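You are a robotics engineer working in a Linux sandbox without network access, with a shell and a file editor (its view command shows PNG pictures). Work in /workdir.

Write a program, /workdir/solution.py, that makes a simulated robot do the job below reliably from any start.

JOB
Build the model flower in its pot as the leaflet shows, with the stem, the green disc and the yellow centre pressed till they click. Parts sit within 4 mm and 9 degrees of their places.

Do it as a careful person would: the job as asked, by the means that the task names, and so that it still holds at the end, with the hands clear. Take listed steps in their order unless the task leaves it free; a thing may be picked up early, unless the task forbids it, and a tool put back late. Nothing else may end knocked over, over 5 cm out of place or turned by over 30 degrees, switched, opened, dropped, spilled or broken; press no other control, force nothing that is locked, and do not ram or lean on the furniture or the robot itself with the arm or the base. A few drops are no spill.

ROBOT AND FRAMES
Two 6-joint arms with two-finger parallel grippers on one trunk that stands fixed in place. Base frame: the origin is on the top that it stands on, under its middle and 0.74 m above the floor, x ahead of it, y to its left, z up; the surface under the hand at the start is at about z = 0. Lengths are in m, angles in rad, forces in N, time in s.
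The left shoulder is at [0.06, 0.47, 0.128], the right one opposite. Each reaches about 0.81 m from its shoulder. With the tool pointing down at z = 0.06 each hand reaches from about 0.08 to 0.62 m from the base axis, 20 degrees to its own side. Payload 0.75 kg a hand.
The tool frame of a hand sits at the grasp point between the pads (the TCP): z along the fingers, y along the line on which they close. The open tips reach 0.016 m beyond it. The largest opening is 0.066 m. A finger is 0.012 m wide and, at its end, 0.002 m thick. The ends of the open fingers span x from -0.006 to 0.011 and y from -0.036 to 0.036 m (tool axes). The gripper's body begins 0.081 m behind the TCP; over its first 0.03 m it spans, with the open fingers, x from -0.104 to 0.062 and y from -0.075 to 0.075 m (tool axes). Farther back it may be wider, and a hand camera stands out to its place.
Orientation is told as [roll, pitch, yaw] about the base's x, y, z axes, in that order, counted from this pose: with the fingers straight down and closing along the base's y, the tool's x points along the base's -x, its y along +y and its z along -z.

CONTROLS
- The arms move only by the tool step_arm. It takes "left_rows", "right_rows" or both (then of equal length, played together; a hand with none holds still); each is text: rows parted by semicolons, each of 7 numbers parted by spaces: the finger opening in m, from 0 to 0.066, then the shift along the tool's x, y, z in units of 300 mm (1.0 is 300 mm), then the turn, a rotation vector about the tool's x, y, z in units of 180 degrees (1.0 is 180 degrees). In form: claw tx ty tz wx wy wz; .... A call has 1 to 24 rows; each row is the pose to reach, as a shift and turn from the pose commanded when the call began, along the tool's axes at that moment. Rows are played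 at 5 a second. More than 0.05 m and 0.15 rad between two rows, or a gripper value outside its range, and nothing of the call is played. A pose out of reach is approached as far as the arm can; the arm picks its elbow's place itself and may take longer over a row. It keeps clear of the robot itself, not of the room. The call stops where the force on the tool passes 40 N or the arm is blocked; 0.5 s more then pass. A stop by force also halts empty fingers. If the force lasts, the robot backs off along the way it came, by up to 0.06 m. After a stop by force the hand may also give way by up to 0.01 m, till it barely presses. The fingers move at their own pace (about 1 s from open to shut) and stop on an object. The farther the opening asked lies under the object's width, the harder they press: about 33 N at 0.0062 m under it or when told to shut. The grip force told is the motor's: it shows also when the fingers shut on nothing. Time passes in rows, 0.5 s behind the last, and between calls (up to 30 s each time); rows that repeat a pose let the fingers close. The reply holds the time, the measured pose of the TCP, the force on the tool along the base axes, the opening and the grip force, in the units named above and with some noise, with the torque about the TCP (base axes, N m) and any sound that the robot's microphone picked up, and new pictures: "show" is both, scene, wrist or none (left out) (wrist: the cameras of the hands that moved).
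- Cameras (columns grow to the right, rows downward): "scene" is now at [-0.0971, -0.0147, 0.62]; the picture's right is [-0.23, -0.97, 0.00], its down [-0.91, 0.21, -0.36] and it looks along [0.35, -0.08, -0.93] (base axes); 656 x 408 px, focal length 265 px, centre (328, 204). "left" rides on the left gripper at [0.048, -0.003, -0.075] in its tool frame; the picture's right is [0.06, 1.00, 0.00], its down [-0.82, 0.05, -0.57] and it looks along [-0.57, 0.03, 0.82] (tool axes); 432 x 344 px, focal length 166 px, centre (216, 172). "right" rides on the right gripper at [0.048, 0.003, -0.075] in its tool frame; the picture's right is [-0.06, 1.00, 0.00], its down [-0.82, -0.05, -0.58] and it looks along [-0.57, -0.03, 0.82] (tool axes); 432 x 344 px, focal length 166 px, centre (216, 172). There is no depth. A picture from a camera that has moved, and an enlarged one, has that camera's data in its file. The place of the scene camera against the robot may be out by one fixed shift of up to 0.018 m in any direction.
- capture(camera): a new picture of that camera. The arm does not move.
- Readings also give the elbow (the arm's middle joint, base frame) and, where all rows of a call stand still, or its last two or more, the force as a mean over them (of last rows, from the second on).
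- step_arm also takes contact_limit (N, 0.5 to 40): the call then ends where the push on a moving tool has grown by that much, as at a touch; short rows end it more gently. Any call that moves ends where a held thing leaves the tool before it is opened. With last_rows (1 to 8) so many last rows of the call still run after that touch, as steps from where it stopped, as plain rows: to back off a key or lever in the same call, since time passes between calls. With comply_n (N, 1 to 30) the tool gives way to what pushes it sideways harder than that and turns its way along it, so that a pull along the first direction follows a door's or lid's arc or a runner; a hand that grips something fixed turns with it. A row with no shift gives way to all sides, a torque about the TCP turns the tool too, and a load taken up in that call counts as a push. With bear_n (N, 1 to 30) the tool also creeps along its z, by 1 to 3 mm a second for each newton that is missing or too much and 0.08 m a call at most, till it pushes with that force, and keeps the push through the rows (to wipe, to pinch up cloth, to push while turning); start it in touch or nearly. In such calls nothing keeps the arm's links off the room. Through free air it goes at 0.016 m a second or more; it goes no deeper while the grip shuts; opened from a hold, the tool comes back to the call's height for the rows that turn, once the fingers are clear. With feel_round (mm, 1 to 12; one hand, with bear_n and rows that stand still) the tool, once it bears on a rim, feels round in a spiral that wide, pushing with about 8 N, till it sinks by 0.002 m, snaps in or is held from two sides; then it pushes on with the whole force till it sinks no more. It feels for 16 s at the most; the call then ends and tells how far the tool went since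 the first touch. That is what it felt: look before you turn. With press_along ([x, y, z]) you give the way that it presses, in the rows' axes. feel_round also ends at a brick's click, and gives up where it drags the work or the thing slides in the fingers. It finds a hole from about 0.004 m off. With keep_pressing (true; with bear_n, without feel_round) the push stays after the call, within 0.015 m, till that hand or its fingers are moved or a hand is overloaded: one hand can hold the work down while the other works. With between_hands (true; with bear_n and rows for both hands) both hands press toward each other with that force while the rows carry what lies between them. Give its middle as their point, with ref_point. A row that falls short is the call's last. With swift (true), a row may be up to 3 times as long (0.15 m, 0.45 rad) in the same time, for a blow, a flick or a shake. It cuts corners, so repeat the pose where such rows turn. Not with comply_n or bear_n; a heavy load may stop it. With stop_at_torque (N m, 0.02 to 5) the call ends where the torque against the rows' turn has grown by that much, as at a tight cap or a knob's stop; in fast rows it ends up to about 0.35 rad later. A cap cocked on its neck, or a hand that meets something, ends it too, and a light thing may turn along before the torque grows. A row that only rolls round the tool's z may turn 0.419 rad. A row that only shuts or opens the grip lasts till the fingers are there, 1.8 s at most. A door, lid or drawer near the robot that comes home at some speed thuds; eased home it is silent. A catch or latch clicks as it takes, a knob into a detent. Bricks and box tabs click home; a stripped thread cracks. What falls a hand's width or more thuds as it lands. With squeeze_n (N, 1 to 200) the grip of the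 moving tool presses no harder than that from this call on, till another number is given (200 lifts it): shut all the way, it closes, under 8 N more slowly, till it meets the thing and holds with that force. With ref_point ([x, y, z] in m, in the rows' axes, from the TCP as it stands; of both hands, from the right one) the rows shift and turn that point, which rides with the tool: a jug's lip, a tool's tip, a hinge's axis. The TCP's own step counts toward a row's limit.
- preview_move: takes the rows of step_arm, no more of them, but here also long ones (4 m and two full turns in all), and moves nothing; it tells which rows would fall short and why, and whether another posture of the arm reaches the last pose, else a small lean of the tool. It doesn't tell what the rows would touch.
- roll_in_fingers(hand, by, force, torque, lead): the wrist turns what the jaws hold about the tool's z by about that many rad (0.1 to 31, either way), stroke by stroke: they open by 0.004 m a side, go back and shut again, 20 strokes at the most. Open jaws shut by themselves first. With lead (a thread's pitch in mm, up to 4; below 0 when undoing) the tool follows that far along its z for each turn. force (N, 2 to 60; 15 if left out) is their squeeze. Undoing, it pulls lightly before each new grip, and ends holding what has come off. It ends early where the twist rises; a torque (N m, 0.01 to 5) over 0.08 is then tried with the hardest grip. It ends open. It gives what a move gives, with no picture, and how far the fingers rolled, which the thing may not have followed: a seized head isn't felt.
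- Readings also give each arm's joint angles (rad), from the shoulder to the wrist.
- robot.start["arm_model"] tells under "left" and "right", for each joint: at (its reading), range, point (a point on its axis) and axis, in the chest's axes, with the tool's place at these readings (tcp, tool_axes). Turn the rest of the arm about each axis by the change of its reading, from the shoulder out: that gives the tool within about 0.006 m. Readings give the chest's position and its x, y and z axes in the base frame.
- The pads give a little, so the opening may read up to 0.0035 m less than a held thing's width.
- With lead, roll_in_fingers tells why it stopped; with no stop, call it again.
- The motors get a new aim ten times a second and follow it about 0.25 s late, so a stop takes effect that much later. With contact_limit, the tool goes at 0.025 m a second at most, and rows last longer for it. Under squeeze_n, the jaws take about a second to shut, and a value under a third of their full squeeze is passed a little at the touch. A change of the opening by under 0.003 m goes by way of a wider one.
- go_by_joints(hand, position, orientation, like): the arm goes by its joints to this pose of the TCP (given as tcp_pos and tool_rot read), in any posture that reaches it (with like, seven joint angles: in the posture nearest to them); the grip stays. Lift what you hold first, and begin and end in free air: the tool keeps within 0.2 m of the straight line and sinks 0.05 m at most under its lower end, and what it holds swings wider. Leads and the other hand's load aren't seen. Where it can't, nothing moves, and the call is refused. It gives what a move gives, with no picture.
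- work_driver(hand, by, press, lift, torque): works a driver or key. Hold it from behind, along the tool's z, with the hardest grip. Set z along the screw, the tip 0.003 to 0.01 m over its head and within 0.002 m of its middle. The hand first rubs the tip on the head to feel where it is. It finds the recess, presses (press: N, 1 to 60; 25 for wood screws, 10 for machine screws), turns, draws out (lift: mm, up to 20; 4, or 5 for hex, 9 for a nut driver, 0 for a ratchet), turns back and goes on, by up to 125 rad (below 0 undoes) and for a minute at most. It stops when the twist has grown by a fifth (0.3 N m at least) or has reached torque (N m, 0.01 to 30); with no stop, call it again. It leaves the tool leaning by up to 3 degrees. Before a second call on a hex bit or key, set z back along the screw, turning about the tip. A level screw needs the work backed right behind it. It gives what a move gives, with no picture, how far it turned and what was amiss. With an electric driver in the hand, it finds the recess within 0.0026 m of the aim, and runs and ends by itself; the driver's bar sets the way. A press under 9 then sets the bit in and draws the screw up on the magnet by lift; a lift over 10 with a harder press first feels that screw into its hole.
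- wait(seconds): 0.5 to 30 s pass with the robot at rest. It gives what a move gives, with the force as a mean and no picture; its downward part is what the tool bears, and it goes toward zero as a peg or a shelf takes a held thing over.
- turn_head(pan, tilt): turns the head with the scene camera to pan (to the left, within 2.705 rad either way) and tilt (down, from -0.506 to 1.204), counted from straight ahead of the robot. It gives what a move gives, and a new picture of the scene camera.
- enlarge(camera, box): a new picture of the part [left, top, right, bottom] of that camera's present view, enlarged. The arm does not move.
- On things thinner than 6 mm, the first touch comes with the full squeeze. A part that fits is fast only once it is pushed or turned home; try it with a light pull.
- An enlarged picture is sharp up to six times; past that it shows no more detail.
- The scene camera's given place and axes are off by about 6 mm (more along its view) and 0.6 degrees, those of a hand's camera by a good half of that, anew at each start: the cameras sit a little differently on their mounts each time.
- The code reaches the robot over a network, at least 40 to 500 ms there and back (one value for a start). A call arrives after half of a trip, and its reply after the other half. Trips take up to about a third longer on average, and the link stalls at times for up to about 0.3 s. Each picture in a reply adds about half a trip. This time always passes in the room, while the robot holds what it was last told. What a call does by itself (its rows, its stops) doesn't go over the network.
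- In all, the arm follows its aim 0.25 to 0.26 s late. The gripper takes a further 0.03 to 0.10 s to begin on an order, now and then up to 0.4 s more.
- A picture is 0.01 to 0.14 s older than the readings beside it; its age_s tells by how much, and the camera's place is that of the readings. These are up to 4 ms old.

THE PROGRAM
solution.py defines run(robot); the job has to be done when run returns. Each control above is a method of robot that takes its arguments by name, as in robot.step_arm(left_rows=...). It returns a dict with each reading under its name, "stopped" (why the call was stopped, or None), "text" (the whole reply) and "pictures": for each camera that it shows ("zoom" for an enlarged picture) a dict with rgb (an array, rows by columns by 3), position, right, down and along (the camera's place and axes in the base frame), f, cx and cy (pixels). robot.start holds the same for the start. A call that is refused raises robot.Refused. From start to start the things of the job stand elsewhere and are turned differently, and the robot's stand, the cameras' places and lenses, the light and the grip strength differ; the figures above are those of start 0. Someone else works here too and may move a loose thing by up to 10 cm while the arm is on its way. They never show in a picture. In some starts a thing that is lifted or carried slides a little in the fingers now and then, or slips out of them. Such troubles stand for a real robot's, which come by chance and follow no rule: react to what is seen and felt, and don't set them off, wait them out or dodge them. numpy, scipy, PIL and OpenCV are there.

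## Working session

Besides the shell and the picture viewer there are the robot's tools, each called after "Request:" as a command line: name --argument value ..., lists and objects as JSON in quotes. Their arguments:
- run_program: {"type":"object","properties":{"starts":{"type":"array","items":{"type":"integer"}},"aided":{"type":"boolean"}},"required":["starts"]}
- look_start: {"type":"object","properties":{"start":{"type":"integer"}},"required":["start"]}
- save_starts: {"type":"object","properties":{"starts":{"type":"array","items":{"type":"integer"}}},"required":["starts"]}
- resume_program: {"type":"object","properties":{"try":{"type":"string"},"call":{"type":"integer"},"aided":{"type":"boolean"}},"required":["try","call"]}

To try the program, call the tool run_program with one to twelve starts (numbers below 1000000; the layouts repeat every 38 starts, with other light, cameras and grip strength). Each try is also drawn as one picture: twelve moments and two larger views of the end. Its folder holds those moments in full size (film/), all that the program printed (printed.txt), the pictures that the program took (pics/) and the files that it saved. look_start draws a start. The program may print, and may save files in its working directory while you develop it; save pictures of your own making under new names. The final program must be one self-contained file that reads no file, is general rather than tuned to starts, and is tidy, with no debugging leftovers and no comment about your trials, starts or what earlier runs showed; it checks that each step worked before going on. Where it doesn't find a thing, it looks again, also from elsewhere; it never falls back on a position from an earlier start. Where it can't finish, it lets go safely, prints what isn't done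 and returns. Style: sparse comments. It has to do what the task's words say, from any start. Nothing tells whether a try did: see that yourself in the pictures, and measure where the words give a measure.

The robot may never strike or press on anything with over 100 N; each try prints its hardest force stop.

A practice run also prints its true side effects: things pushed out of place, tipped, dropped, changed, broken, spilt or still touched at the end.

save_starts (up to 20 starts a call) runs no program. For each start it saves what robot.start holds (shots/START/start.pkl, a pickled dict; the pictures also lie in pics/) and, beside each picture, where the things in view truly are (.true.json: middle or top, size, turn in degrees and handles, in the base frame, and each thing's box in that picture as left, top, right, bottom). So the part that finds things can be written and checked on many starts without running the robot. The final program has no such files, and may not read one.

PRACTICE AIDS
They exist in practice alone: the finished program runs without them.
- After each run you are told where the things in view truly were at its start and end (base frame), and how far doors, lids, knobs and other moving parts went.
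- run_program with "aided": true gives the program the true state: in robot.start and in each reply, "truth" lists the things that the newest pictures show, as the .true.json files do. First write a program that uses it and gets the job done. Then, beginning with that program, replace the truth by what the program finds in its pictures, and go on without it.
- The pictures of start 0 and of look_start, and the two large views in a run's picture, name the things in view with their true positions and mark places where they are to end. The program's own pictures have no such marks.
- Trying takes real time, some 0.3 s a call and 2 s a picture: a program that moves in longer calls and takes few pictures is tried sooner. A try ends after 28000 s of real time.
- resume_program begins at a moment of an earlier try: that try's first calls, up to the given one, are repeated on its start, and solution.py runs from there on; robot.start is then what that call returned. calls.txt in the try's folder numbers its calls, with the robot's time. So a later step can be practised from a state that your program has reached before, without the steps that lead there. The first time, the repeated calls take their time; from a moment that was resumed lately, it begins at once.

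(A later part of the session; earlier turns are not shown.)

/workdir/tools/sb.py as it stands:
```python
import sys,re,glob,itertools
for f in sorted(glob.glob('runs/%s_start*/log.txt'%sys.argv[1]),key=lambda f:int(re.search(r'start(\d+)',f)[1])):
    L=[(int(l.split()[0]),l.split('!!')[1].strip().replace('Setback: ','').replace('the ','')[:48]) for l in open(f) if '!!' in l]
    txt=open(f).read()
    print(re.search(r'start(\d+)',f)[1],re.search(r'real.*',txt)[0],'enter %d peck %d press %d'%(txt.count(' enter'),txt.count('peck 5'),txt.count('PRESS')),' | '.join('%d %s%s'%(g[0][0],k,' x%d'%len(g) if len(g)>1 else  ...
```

Request:
run_program --starts '[65,66,67,68,69,70,71,72,73,75]' --aided true

```text
start 65: the program ran to its end; ended at 1081 s after 780 calls; force stops 0; side effects: none; picture: runs/029_start65/film.png
truly, at the start (base frame, m): weighted flower pot middle [0.312, -0.063, 0.033], turned -81.0 degrees; model petal middle [0.335, 0.103, 0.009], turned -5.0 degrees; model petal middle [0.215, 0.37, 0.003], turned 127.0 degrees; model petal middle [0.459, 0.349, 0.003], turned 91.0 degrees; model petal middle [0.322, 0.044, 0.008], turned 89.0 degrees; model petal middle [0.445, -0.096, 0.003], turned 11.0 degrees; model petal middle [0.297, -0.187, 0.006], turned 91.0 degrees; model petal middle [0.37, -0.298, 0.009], turned -158.0 degrees; model petal middle [0.444, -0.166, 0.003], turned -59.0 degrees; model leaf middle [0.5, 0.22, 0.008], turned -20.0 degrees; model leaf middle [0.453, -0.425, 0.005], turned -94.0 degrees; model stem middle [0.402, 0.107, 0.075], turned -92.0 degrees; slotted blossom disc middle [0.257, -0.443, 0.019], turned 88.0 degrees; yellow flower centre middle [0.315, 0.365, 0.011], turned 73.0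 degrees; stem parts board middle [0.344, 0.169, 0.012], turned -92.0 degrees; blossom parts board middle [0.319, -0.315, 0.012], turned -97.0 degrees
truly, at the end (base frame, m): weighted flower pot middle [0.312, -0.063, 0.033], turned -82.0 degrees; model petal middle [0.319, -0.114, 0.2], turned -82.0 degrees; model petal middle [0.353, -0.094, 0.2], turned -37.0 degrees; model petal middle [0.305, -0.012, 0.2], turned 98.0 degrees; model petal middle [0.271, -0.032, 0.2], turned 143.0 degrees; model petal middle [0.363, -0.056, 0.2], turned 8.0 degrees; model petal middle [0.344, -0.022, 0.2], turned 53.0 degrees; model petal middle [0.281, -0.104, 0.2], turned -127.0 degrees; model petal middle [0.261, -0.07, 0.2], turned -172.0 degrees; model leaf middle [0.321, -0.125, 0.091], turned -82.0 degrees; model leaf middle [0.304, -0.001, 0.091], turned 98.0 degrees; model stem middle [0.312, -0.063, 0.117], turned -81.0 degrees; slotted blossom disc middle [0.312, -0.063, 0.19], turned 98.0 degrees; yellow flower centre middle [0.312, -0.063, 0.211], turned 173.0 degrees; blossom parts board middle [0.323, -0.317, 0.012], turned -97.0 degrees
 1080 !! The flower is built.

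start 66: the program ran to its end; ended at 1140 s after 729 calls; force stops 0; side effects: none; picture: runs/029_start66/film.png
truly, at the start (base frame, m): weighted flower pot middle [0.379, -0.022, 0.033], turned -86.0 degrees; model petal middle [0.462, 0.083, 0.007], turned -68.0 degrees; model petal middle [0.523, 0.261, 0.003], turned 85.0 degrees; model petal middle [0.086, 0.087, 0.003], turned 132.0 degrees; model petal middle [0.274, 0.062, 0.013], turned -1.0 degrees; model petal middle [0.22, -0.199, 0.008], turned 27.0 degrees; model petal middle [0.419, -0.312, 0.009], turned -13.0 degrees; model petal middle [0.163, -0.32, 0.003], turned 112.0 degrees; model petal middle [0.346, -0.247, 0.009], turned 78.0 degrees; model leaf middle [0.192, -0.022, 0.005], turned -148.0 degrees; model leaf middle [0.466, -0.418, 0.008], turned -58.0 degrees; model stem middle [0.39, 0.115, 0.075], turned -90.0 degrees; slotted blossom disc middle [0.445, -0.24, 0.025], turned 23.0 degrees; yellow flower centre middle [0.188, 0.351, 0.011], turned -19.0 degrees; blossom parts board middle [0.33, -0.295, 0.012], turned -90.0 degrees; stem parts board middle [0.33, 0.175, 0.012], turned -90.0 degrees
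truly, at the end (base frame, m): weighted flower pot middle [0.379, -0.023, 0.033], turned -88.0 degrees; model petal middle [0.38, -0.074, 0.2], turned -89.0 degrees; model petal middle [0.342, 0.013, 0.2], turned 136.0 degrees; model petal middle [0.431, -0.022, 0.2], turned 1.0 degrees; model petal middle [0.416, -0.059, 0.2], turned -44.0 degrees; model petal middle [0.379, 0.029, 0.2], turned 91.0 degrees; model petal middle [0.344, -0.06, 0.2], turned -134.0 degrees; model petal middle [0.328, -0.024, 0.2], turned -179.0 degrees; model petal middle [0.415, 0.015, 0.2], turned 46.0 degrees; model leaf middle [0.377, 0.04, 0.091], turned 92.0 degrees; model leaf middle [0.381, -0.086, 0.091], turned -88.0 degrees; model stem middle [0.379, -0.023, 0.117], turned -89.0 degrees; slotted blossom disc middle [0.379, -0.023, 0.19], turned 91.0 degrees; yellow flower centre middle [0.379, -0.023, 0.211], turned -135.0 degrees; blossom parts board middle [0.33, -0.295, 0.012], turned -90.0 degrees; stem parts board middle [0.33, 0.175, 0.012], turned -90.0 degrees
 1138 !! The flower is built.

start 67: the program ran to its end; ended at 1310 s after 878 calls; force stops 0; side effects: none; picture: runs/029_start67/film.png
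truly, at the start (base frame, m): weighted flower pot middle [0.283, -0.085, 0.033], turned -171.0 degrees; model petal middle [0.345, 0.313, 0.003], turned -175.0 degrees; model petal middle [0.16, 0.3, 0.003], turned -83.0 degrees; model petal middle [0.125, 0.107, 0.003], turned 76.0 degrees; model petal middle [0.318, 0.027, 0.003], turned 179.0 degrees; model petal middle [0.441, -0.256, 0.007], turned -51.0 degrees; model petal middle [0.422, -0.098, 0.003], turned -59.0 degrees; model petal middle [0.331, -0.322, 0.009], turned -162.0 degrees; model petal middle [0.184, -0.35, 0.006], turned -164.0 degrees; model leaf middle [0.481, 0.252, 0.008], turned -8.0 degrees; model leaf middle [0.185, -0.271, 0.009], turned -178.0 degrees; model stem middle [0.386, 0.103, 0.075], turned -87.0 degrees; slotted blossom disc middle [0.293, -0.419, 0.026], turned -89.0 degrees; yellow flower centre middle [0.404, 0.191, 0.017], turned 15.0 degrees; stem parts board middle [0.323, 0.16, 0.012], turned -87.0 degrees; blossom parts board middle [0.317, -0.318, 0.012], turned -80.0 degrees
truly, at the end (base frame, m): weighted flower pot middle [0.283, -0.085, 0.033], turned -172.0 degrees; model petal middle [0.292, -0.136, 0.2], turned -81.0 degrees; model petal middle [0.334, -0.077, 0.2], turned 9.0 degrees; model petal middle [0.313, -0.043, 0.2], turned 54.0 degrees; model petal middle [0.325, -0.116, 0.2], turned -36.0 degrees; model petal middle [0.276, -0.034, 0.2], turned 99.0 degrees; model petal middle [0.253, -0.127, 0.2], turned -126.0 degrees; model petal middle [0.232, -0.094, 0.2], turned -171.0 degrees; model petal middle [0.242, -0.055, 0.2], turned 144.0 degrees; model leaf middle [0.221, -0.094, 0.091], turned -172.0 degrees; model leaf middle [0.345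, -0.077, 0.091], turned 8.0 degrees; model stem middle [0.283, -0.085, 0.117], turned -172.0 degrees; slotted blossom disc middle [0.283, -0.085, 0.19], turned -81.0 degrees; yellow flower centre middle [0.283, -0.085, 0.211], turned 84.0 degrees; blossom parts board middle [0.317, -0.318, 0.012], turned -80.0 degrees
 1308 !! The flower is built.

start 68: the program ran to its end; ended at 1213 s after 798 calls; force stops 0; side effects: none; picture: runs/029_start68/film.png
truly, at the start (base frame, m): weighted flower pot middle [0.248, 0.014, 0.033], turned -42.0 degrees; model petal middle [0.287, 0.237, 0.009], turned 86.0 degrees; model petal middle [0.371, -0.046, 0.003], turned 12.0 degrees; model petal middle [0.253, 0.426, 0.003], turned -87.0 degrees; model petal middle [0.391, 0.042, 0.003], turned 173.0 degrees; model petal middle [0.358, -0.373, 0.008], turned -149.0 degrees; model petal middle [0.212, -0.164, 0.016], turned -28.0 degrees; model petal middle [0.258, -0.293, 0.009], turned -76.0 degrees; model petal middle [0.283, -0.103, 0.008], turned -86.0 degrees; model leaf middle [0.018, 0.177, 0.005], turned 146.0 degrees; model leaf middle [0.062, -0.257, 0.005], turned 107.0 degrees; model stem middle [0.34, 0.165, 0.075], turned -90.0 degrees; slotted blossom disc middle [0.348, -0.22, 0.025], turned 12.0 degrees; yellow flower centre middle [0.454, 0.273, 0.011], turned 175.0 degrees; stem parts board middle [0.28, 0.225, 0.012], turned -90.0 degrees; blossom parts board middle [0.28, -0.245, 0.012], turned -90.0 degrees
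truly, at the end (base frame, m): weighted flower pot middle [0.248, 0.015, 0.033], turned -43.0 degrees; model petal middle [0.285, -0.02, 0.2], turned -43.0 degrees; model petal middle [0.196, 0.013, 0.2], turned -178.0 degrees; model petal middle [0.213, -0.024, 0.2], turned -133.0 degrees; model petal middle [0.21, 0.05, 0.2], turned 137.0 degrees; model petal middle [0.246, 0.066, 0.2], turned 92.0 degrees; model petal middle [0.299, 0.017, 0.2], turned 2.0 degrees; model petal middle [0.282, 0.053, 0.2], turned 47.0 degrees; model petal middle [0.25, -0.037, 0.2], turned -88.0 degrees; model leaf middle [0.202, 0.057, 0.091], turned 137.0 degrees; model leaf middle [0.294, -0.028, 0.091], turned -43.0 degrees; model stem middle [0.248, 0.015, 0.117], turned 47.0 degrees; slotted blossom disc middle [0.248, 0.015, 0.19], turned -133.0 degrees; yellow flower centre middle [0.247, 0.015, 0.213], turned 102.0 degrees; blossom parts board middle [0.284, -0.241, 0.012], turned -91.0 degrees; stem parts board middle [0.28, 0.225, 0.012], turned -90.0 degrees
 1210 !! The flower is built.

start 69: the program ran to its end; ended at 1315 s after 875 calls; force stops 0; side effects: none; picture: runs/029_start69/film.png
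truly, at the start (base frame, m): weighted flower pot middle [0.277, -0.087, 0.033], turned 159.0 degrees; model petal middle [0.415, 0.372, 0.003], turned 142.0 degrees; model petal middle [0.4, -0.093, 0.003], turned -93.0 degrees; model petal middle [0.307, 0.388, 0.003], turned -10.0 degrees; model petal middle [0.407, 0.035, 0.006], turned -136.0 degrees; model petal middle [0.081, -0.146, 0.003], turned 124.0 degrees; model petal middle [0.4, -0.325, 0.009], turned 7.0 degrees; model petal middle [0.477, -0.377, 0.006], turned 56.0 degrees; model petal middle [0.297, -0.341, 0.009], turned 5.0 degrees; model leaf middle [0.319, 0.226, 0.015], turned 171.0 degrees; model leaf middle [0.447, -0.107, 0.005], turned -92.0 degrees; model stem middle [0.376, 0.102, 0.075], turned -90.0 degrees; slotted blossom disc middle [0.384, -0.223, 0.025], turned 99.0 degrees; yellow flower centre middle [0.241, 0.035, 0.013], turned -57.0 degrees; stem parts board middle [0.316, 0.163, 0.012], turned -90.0 degrees; blossom parts board middle [0.342, -0.307, 0.012], turned -94.0 degrees
truly, at the end (base frame, m): weighted flower pot middle [0.277, -0.087, 0.033], turned 159.0 degrees; model petal middle [0.258, -0.135, 0.2], turned -112.0 degrees; model petal middle [0.324, -0.106, 0.2], turned -22.0 degrees; model petal middle [0.256, -0.039, 0.2], turned 113.0 degrees; model petal middle [0.297, -0.134, 0.2], turned -67.0 degrees; model petal middle [0.324, -0.067, 0.2], turned 23.0 degrees; model petal middle [0.229, -0.067, 0.2], turned 158.0 degrees; model petal middle [0.229, -0.107, 0.2], turned -157.0 degrees; model petal middle [0.296, -0.039, 0.2], turned 68.0 degrees; model leaf middle [0.335, -0.111, 0.091], turned -21.0 degrees; model leaf middle [0.218, -0.065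, 0.091], turned 159.0 degrees; model stem middle [0.277, -0.087, 0.117], turned -22.0 degrees; slotted blossom disc middle [0.277, -0.087, 0.19], turned 158.0 degrees; yellow flower centre middle [0.277, -0.087, 0.211], turned 6.0 degrees; blossom parts board middle [0.342, -0.307, 0.012], turned -94.0 degrees
 1312 !! The flower is built.

start 70: the program ran to its end; ended at 1356 s after 934 calls; force stops 0; side effects: none; picture: runs/029_start70/film.png
truly, at the start (base frame, m): weighted flower pot middle [0.27, -0.102, 0.033], turned -1.0 degrees; model petal middle [0.18, 0.21, 0.003], turned -84.0 degrees; model petal middle [0.33, 0.369, 0.003], turned 70.0 degrees; model petal middle [0.532, 0.311, 0.003], turned -93.0 degrees; model petal middle [0.269, 0.054, 0.006], turned 170.0 degrees; model petal middle [0.445, -0.005, 0.003], turned -43.0 degrees; model petal middle [0.324, -0.507, 0.003], turned 133.0 degrees; model petal middle [0.298, -0.193, 0.009], turned -172.0 degrees; model petal middle [0.459, -0.406, 0.008], turned 6.0 degrees; model leaf middle [0.107, 0.144, 0.005], turned 104.0 degrees; model leaf middle [0.387, -0.338, 0.011], turned -23.0 degrees; model stem middle [0.39, 0.115, 0.075], turned -90.0 degrees; slotted blossom disc middle [0.076, -0.123, 0.019], turned 180.0 degrees; yellow flower centre middle [0.235, 0.357, 0.011], turned -48.0 degrees; stem parts board middle [0.33, 0.175, 0.012], turned -90.0 degrees; blossom parts board middle [0.33, -0.295, 0.012], turned -90.0 degrees
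truly, at the end (base frame, m): weighted flower pot middle [0.269, -0.102, 0.033], turned -1.0 degrees; model petal middle [0.269, -0.154, 0.2], turned -91.0 degrees; model petal middle [0.234, -0.065, 0.2], turned 134.0 degrees; model petal middle [0.321, -0.103, 0.2], turned -1.0 degrees; model petal middle [0.271, -0.051, 0.2], turned 89.0 degrees; model petal middle [0.305, -0.14, 0.2], turned -46.0 degrees; model petal middle [0.232, -0.138, 0.2], turned -136.0 degrees; model petal middle [0.218, -0.1, 0.2], turned 179.0 degrees; model petal middle [0.307, -0.067, 0.2], turned 44.0 degrees; model leaf middle [0.207, -0.101, 0.091], turned 179.0 degrees; model leaf middle [0.332, -0.102, 0.091], turned -1.0 degrees; model stem middle [0.269, -0.102, 0.117], turned -91.0 degrees; slotted blossom disc middle [0.269, -0.102, 0.19], turned 179.0 degrees; yellow flower centre middle [0.269, -0.102, 0.211], turned 40.0 degrees; blossom parts board middle [0.33, -0.295, 0.012], turned -90.0 degrees; stem parts board middle [0.33, 0.18, 0.012], turned -90.0 degrees
 1354 !! The flower is built.

start 71: the program ran to its end; ended at 973 s after 751 calls; force stops 0; side effects: none; picture: runs/029_start71/film.png
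truly, at the start (base frame, m): weighted flower pot middle [0.293, -0.08, 0.033], turned -87.0 degrees; model petal middle [0.139, 0.097, 0.003], turned 28.0 degrees; model petal middle [0.382, 0.173, 0.009], turned -93.0 degrees; model petal middle [0.599, 0.157, 0.003], turned 126.0 degrees; model petal middle [0.224, 0.032, 0.008], turned 86.0 degrees; model petal middle [0.372, -0.446, 0.003], turned -169.0 degrees; model petal middle [0.419, -0.066, 0.003], turned 104.0 degrees; model petal middle [0.414, -0.152, 0.003], turned -13.0 degrees; model petal middle [0.187, -0.35, 0.006], turned -135.0 degrees; model leaf middle [0.561, 0.317, 0.005], turned 7.0 degrees; model leaf middle [0.391, -0.345, 0.011], turned -96.0 degrees; model stem middle [0.39, 0.115, 0.075], turned -90.0 degrees; slotted blossom disc middle [0.138, -0.187, 0.019], turned 67.0 degrees; yellow flower centre middle [0.194, 0.354, 0.011], turned 57.0 degrees; stem parts board middle [0.33, 0.175, 0.012], turned -90.0 degrees; model flower leaflet middle [0.577, -0.105, 0.133], turned -89.0 degrees
truly, at the end (base frame, m): weighted flower pot middle [0.293, -0.08, 0.033], turned -87.0 degrees; model petal middle [0.327, -0.041, 0.2], turned 49.0 degrees; model petal middle [0.297, -0.131, 0.2], turned -86.0 degrees; model petal middle [0.254, -0.047, 0.2], turned 139.0 degrees; model petal middle [0.289, -0.029, 0.2], turned 94.0 degrees; model petal middle [0.242, -0.084, 0.2], turned -176.0 degrees; model petal middle [0.345, -0.076, 0.2], turned 4.0 degrees; model petal middle [0.259, -0.119, 0.2], turned -131.0 degrees; model petal middle [0.332, -0.114, 0.2], turned -41.0 degrees; model leaf middle [0.29, -0.017, 0.091], turned 93.0 degrees; model leaf middle [0.297, -0.143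, 0.091], turned -87.0 degrees; model stem middle [0.293, -0.08, 0.117], turned -87.0 degrees; slotted blossom disc middle [0.293, -0.08, 0.19], turned 4.0 degrees; yellow flower centre middle [0.293, -0.08, 0.211], turned 151.0 degrees; blossom parts board middle [0.33, -0.295, 0.012], turned -90.0 degrees; stem parts board middle [0.33, 0.175, 0.012], turned -90.0 degrees
  972 !! The flower is built.

start 72: the program ran to its end; ended at 1001 s after 760 calls; force stops 0; side effects: none; picture: runs/029_start72/film.png
truly, at the start (base frame, m): weighted flower pot middle [0.314, -0.051, 0.033], turned 88.0 degrees; model petal middle [0.156, 0.196, 0.003], turned 22.0 degrees; model petal middle [0.313, 0.2, 0.009], turned -21.0 degrees; model petal middle [0.266, 0.271, 0.009], turned 10.0 degrees; model petal middle [0.449, 0.011, 0.003], turned -103.0 degrees; model petal middle [0.329, -0.501, 0.003], turned 33.0 degrees; model petal middle [0.457, -0.327, 0.009], turned -34.0 degrees; model petal middle [0.312, -0.152, 0.003], turned -5.0 degrees; model petal middle [0.225, -0.44, 0.008], turned 98.0 degrees; model leaf middle [0.407, 0.327, 0.008], turned 89.0 degrees; model leaf middle [0.098, -0.176, 0.005], turned -97.0 degrees; model stem middle [0.39, 0.115, 0.075], turned -90.0 degrees; slotted blossom disc middle [0.291, -0.246, 0.025], turned 2.0 degrees; yellow flower centre middle [0.425, 0.209, 0.017], turned -133.0 degrees; stem parts board middle [0.33, 0.175, 0.012], turned -90.0 degrees; blossom parts board middle [0.33, -0.295, 0.012], turned -90.0 degrees
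truly, at the end (base frame, m): weighted flower pot middle [0.314, -0.051, 0.033], turned 88.0 degrees; model petal middle [0.316, 0.0, 0.2], turned 88.0 degrees; model petal middle [0.349, -0.089, 0.2], turned -47.0 degrees; model petal middle [0.279, -0.013, 0.2], turned 133.0 degrees; model petal middle [0.312, -0.103, 0.2], turned -92.0 degrees; model petal middle [0.263, -0.05, 0.2], turned 178.0 degrees; model petal middle [0.276, -0.086, 0.2], turned -137.0 degrees; model petal middle [0.366, -0.054, 0.2], turned -2.0 degrees; model petal middle [0.352, -0.016, 0.2], turned 43.0 degrees; model leaf middle [0.317, 0.011, 0.091], turned 88.0 degrees; model leaf middle [0.312, -0.114, 0.091], turned -92.0 degrees; model stem middle [0.314, -0.051, 0.117], turned -90.0 degrees; slotted blossom disc middle [0.314, -0.051, 0.19], turned -2.0 degrees; yellow flower centre middle [0.314, -0.051, 0.211], turned -44.0 degrees; blossom parts board middle [0.33, -0.295, 0.012], turned -90.0 degrees; stem parts board middle [0.33, 0.175, 0.012], turned -90.0 degrees
 1000 !! The flower is built.

start 73: the program ran to its end; ended at 1306 s after 949 calls; force stops 0; side effects: none; picture: runs/029_start73/film.png
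truly, at the start (base frame, m): weighted flower pot middle [0.245, -0.019, 0.033], turned -136.0 degrees; model petal middle [0.305, 0.35, 0.006], turned 96.0 degrees; model petal middle [0.237, 0.196, 0.009], turned -82.0 degrees; model petal middle [0.417, 0.323, 0.007], turned 91.0 degrees; model petal middle [0.356, 0.215, 0.009], turned -150.0 degrees; model petal middle [0.237, -0.442, 0.003], turned -53.0 degrees; model petal middle [0.055, -0.148, 0.003], turned 99.0 degrees; model petal middle [0.125, -0.309, 0.008], turned -136.0 degrees; model petal middle [0.344, -0.371, 0.005], turned 170.0 degrees; model leaf middle [0.214, 0.301, 0.011], turned 59.0 degrees; model leaf middle [0.406, -0.257, 0.01], turned 115.0 degrees; model stem middle [0.344, 0.156, 0.075], turned -83.0 degrees; slotted blossom disc middle [0.298, -0.226, 0.025], turned -134.0 degrees; yellow flower centre middle [0.375, 0.028, 0.011], turned -108.0 degrees; stem parts board middle [0.277, 0.207, 0.012], turned -83.0 degrees; model flower leaflet middle [0.545, -0.048, 0.133], turned -93.0 degrees
truly, at the end (base frame, m): weighted flower pot middle [0.244, -0.019, 0.033], turned -136.0 degrees; model petal middle [0.28, -0.057, 0.2], turned -46.0 degrees; model petal middle [0.243, -0.071, 0.2], turned -92.0 degrees; model petal middle [0.193, -0.018, 0.2], turned 178.0 degrees; model petal middle [0.209, 0.018, 0.2], turned 134.0 degrees; model petal middle [0.207, -0.055, 0.2], turned -137.0 degrees; model petal middle [0.245, 0.032, 0.2], turned 88.0 degrees; model petal middle [0.282, 0.016, 0.2], turned 43.0 degrees; model petal middle [0.296, -0.021, 0.2], turned -1.0 degrees; model leaf middle [0.29, 0.024, 0.091], turned 44.0 degrees; model leaf middle [0.2, -0.063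, 0.091], turned -136.0 degrees; model stem middle [0.244, -0.019, 0.117], turned 43.0 degrees; slotted blossom disc middle [0.244, -0.019, 0.19], turned -136.0 degrees; yellow flower centre middle [0.244, -0.019, 0.211], turned -60.0 degrees; blossom parts board middle [0.28, -0.244, 0.012], turned -90.0 degrees; stem parts board middle [0.277, 0.207, 0.012], turned -83.0 degrees
 1305 !! The flower is built.

start 75: the program ran to its end; ended at 1053 s after 732 calls; force stops 0; side effects: none; picture: runs/029_start75/film.png
truly, at the start (base frame, m): weighted flower pot middle [0.23, 0.008, 0.033], turned -80.0 degrees; model petal middle [0.027, 0.161, 0.003], turned -42.0 degrees; model petal middle [0.385, 0.084, 0.003], turned 4.0 degrees; model petal middle [0.352, 0.394, 0.003], turned -81.0 degrees; model petal middle [0.246, 0.223, 0.009], turned 144.0 degrees; model petal middle [0.326, 0.007, 0.003], turned -104.0 degrees; model petal middle [0.366, -0.415, 0.003], turned 11.0 degrees; model petal middle [0.077, -0.164, 0.003], turned 107.0 degrees; model petal middle [0.25, -0.432, 0.003], turned -5.0 degrees; model leaf middle [0.414, 0.235, 0.009], turned 76.0 degrees; model leaf middle [0.231, -0.065, 0.014], turned 8.0 degrees; model stem middle [0.34, 0.165, 0.075], turned -90.0 degrees; slotted blossom disc middle [0.319, -0.331, 0.025], turned -65.0 degrees; yellow flower centre middle [0.203, 0.397, 0.011], turned 174.0 degrees; blossom parts board middle [0.293, -0.238, 0.012], turned -90.0 degrees; stem parts board middle [0.28, 0.225, 0.012], turned -90.0 degrees
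truly, at the end (base frame, m): weighted flower pot middle [0.23, 0.008, 0.033], turned -80.0 degrees; model petal middle [0.239, -0.043, 0.2], turned -80.0 degrees; model petal middle [0.179, -0.001, 0.2], turned -170.0 degrees; model petal middle [0.272, -0.022, 0.2], turned -35.0 degrees; model petal middle [0.2, -0.035, 0.2], turned -125.0 degrees; model petal middle [0.281, 0.017, 0.2], turned 10.0 degrees; model petal middle [0.221, 0.058, 0.2], turned 100.0 degrees; model petal middle [0.187, 0.037, 0.2], turned 145.0 degrees; model petal middle [0.259, 0.05, 0.2], turned 55.0 degrees; model leaf middle [0.241, -0.054, 0.091], turned -80.0 degrees; model leaf middle [0.219, 0.069, 0.091], turned 100.0 degrees; model stem middle [0.23, 0.008, 0.117], turned 101.0 degrees; slotted blossom disc middle [0.23, 0.008, 0.19], turned 10.0 degrees; yellow flower centre middle [0.23, 0.008, 0.211], turned -88.0 degrees; blossom parts board middle [0.293, -0.238, 0.012], turned -90.0 degrees; stem parts board middle [0.28, 0.225, 0.012], turned -90.0 degrees
 1051 !! The flower is built.
```

```bash
cd /workdir && python3 tools/sb.py 029 | cut -c1-900
```

```text
65 real 1094 cpu 102 enter 13 peck 15 press 1 1080 The flower is built.
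66 real 1095 cpu 91 enter 13 peck 13 press 0 1138 The flower is built.
67 real 1222 cpu 112 enter 13 peck 17 press 1 1308 The flower is built.
68 real 1201 cpu 119 enter 14 peck 14 press 0 886 right arm cannot reach. | 1033 petal sat badly in fingers. | 1210 The flower is built.
69 real 1252 cpu 106 enter 13 peck 15 press 2 147 right arm stopped in row 8 (right hand): held th | 989 left arm stopped in row 8 (left hand): held thin | 1312 The flower is built.
70 real 1278 cpu 115 enter 13 peck 15 press 1 56 stem is not where it was. | 593 right arm stopped in row 9 (right hand): held th | 1157 left arm stopped in row 4 (left hand): held thin | 1354 The flower is built.
71 real 1007 cpu 91 enter 13 peck 15 press 0 972 The flower is built.
72 real 1025 cpu 99 enter 13 peck 14 press 1 320 disc is not where it was. | 1000 The flower is built.
73 real 1291 cpu 125 enter 13 peck 13 press 0 246 leaf is not where it was. x2 | 714 petal slipped out. | 715 right arm stopped in row 1 (right hand): held th | 1103 left hand missed petal. | 1305 The flower is built.
75 real 1056 cpu 96 enter 13 peck 14 press 0 1051 The flower is built.
```

```bash
cd /workdir && python3 tools/lg.py 029 68 1130 1220 | head -80; wc -l src/*.py; ls
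```

```text
1140 #166 b12 l1 pot(250,13;138) pin#167 centre(457,273,0;0,-1,-0).96 <pick l:rim/46:10+ ins l:rim/46:10+> aim#170(-0.1,0.6,0.8).97 g44.7 <ins l:rim/46:10+> w#172(-0.1,0.7,34.5) w#173(-0.4,0.2,12.4) pe5(-0.4,0,3.5) w#174(-0.4,0.1,4.0) heard: snap pe9(0.4,0,0.6) heard: pop 
1210 #175 b13 l0 pot(250,14;138) !! The flower is built. real 1201 cpu 119
   154 src/a_kin.py
    78 src/b_shape.py
    75 src/c_parts.py
   356 src/d_vision.py
   205 src/e_arm.py
   124 src/f_plan.py
   315 src/g_survey.py
   276 src/h_holds.py
   542 src/i_job.py
  2125 total
exp
mk.sh
pics
runs
shots
solution.py
src
src_023
src_025
src_026
src_027
start0
tmp
tools
```

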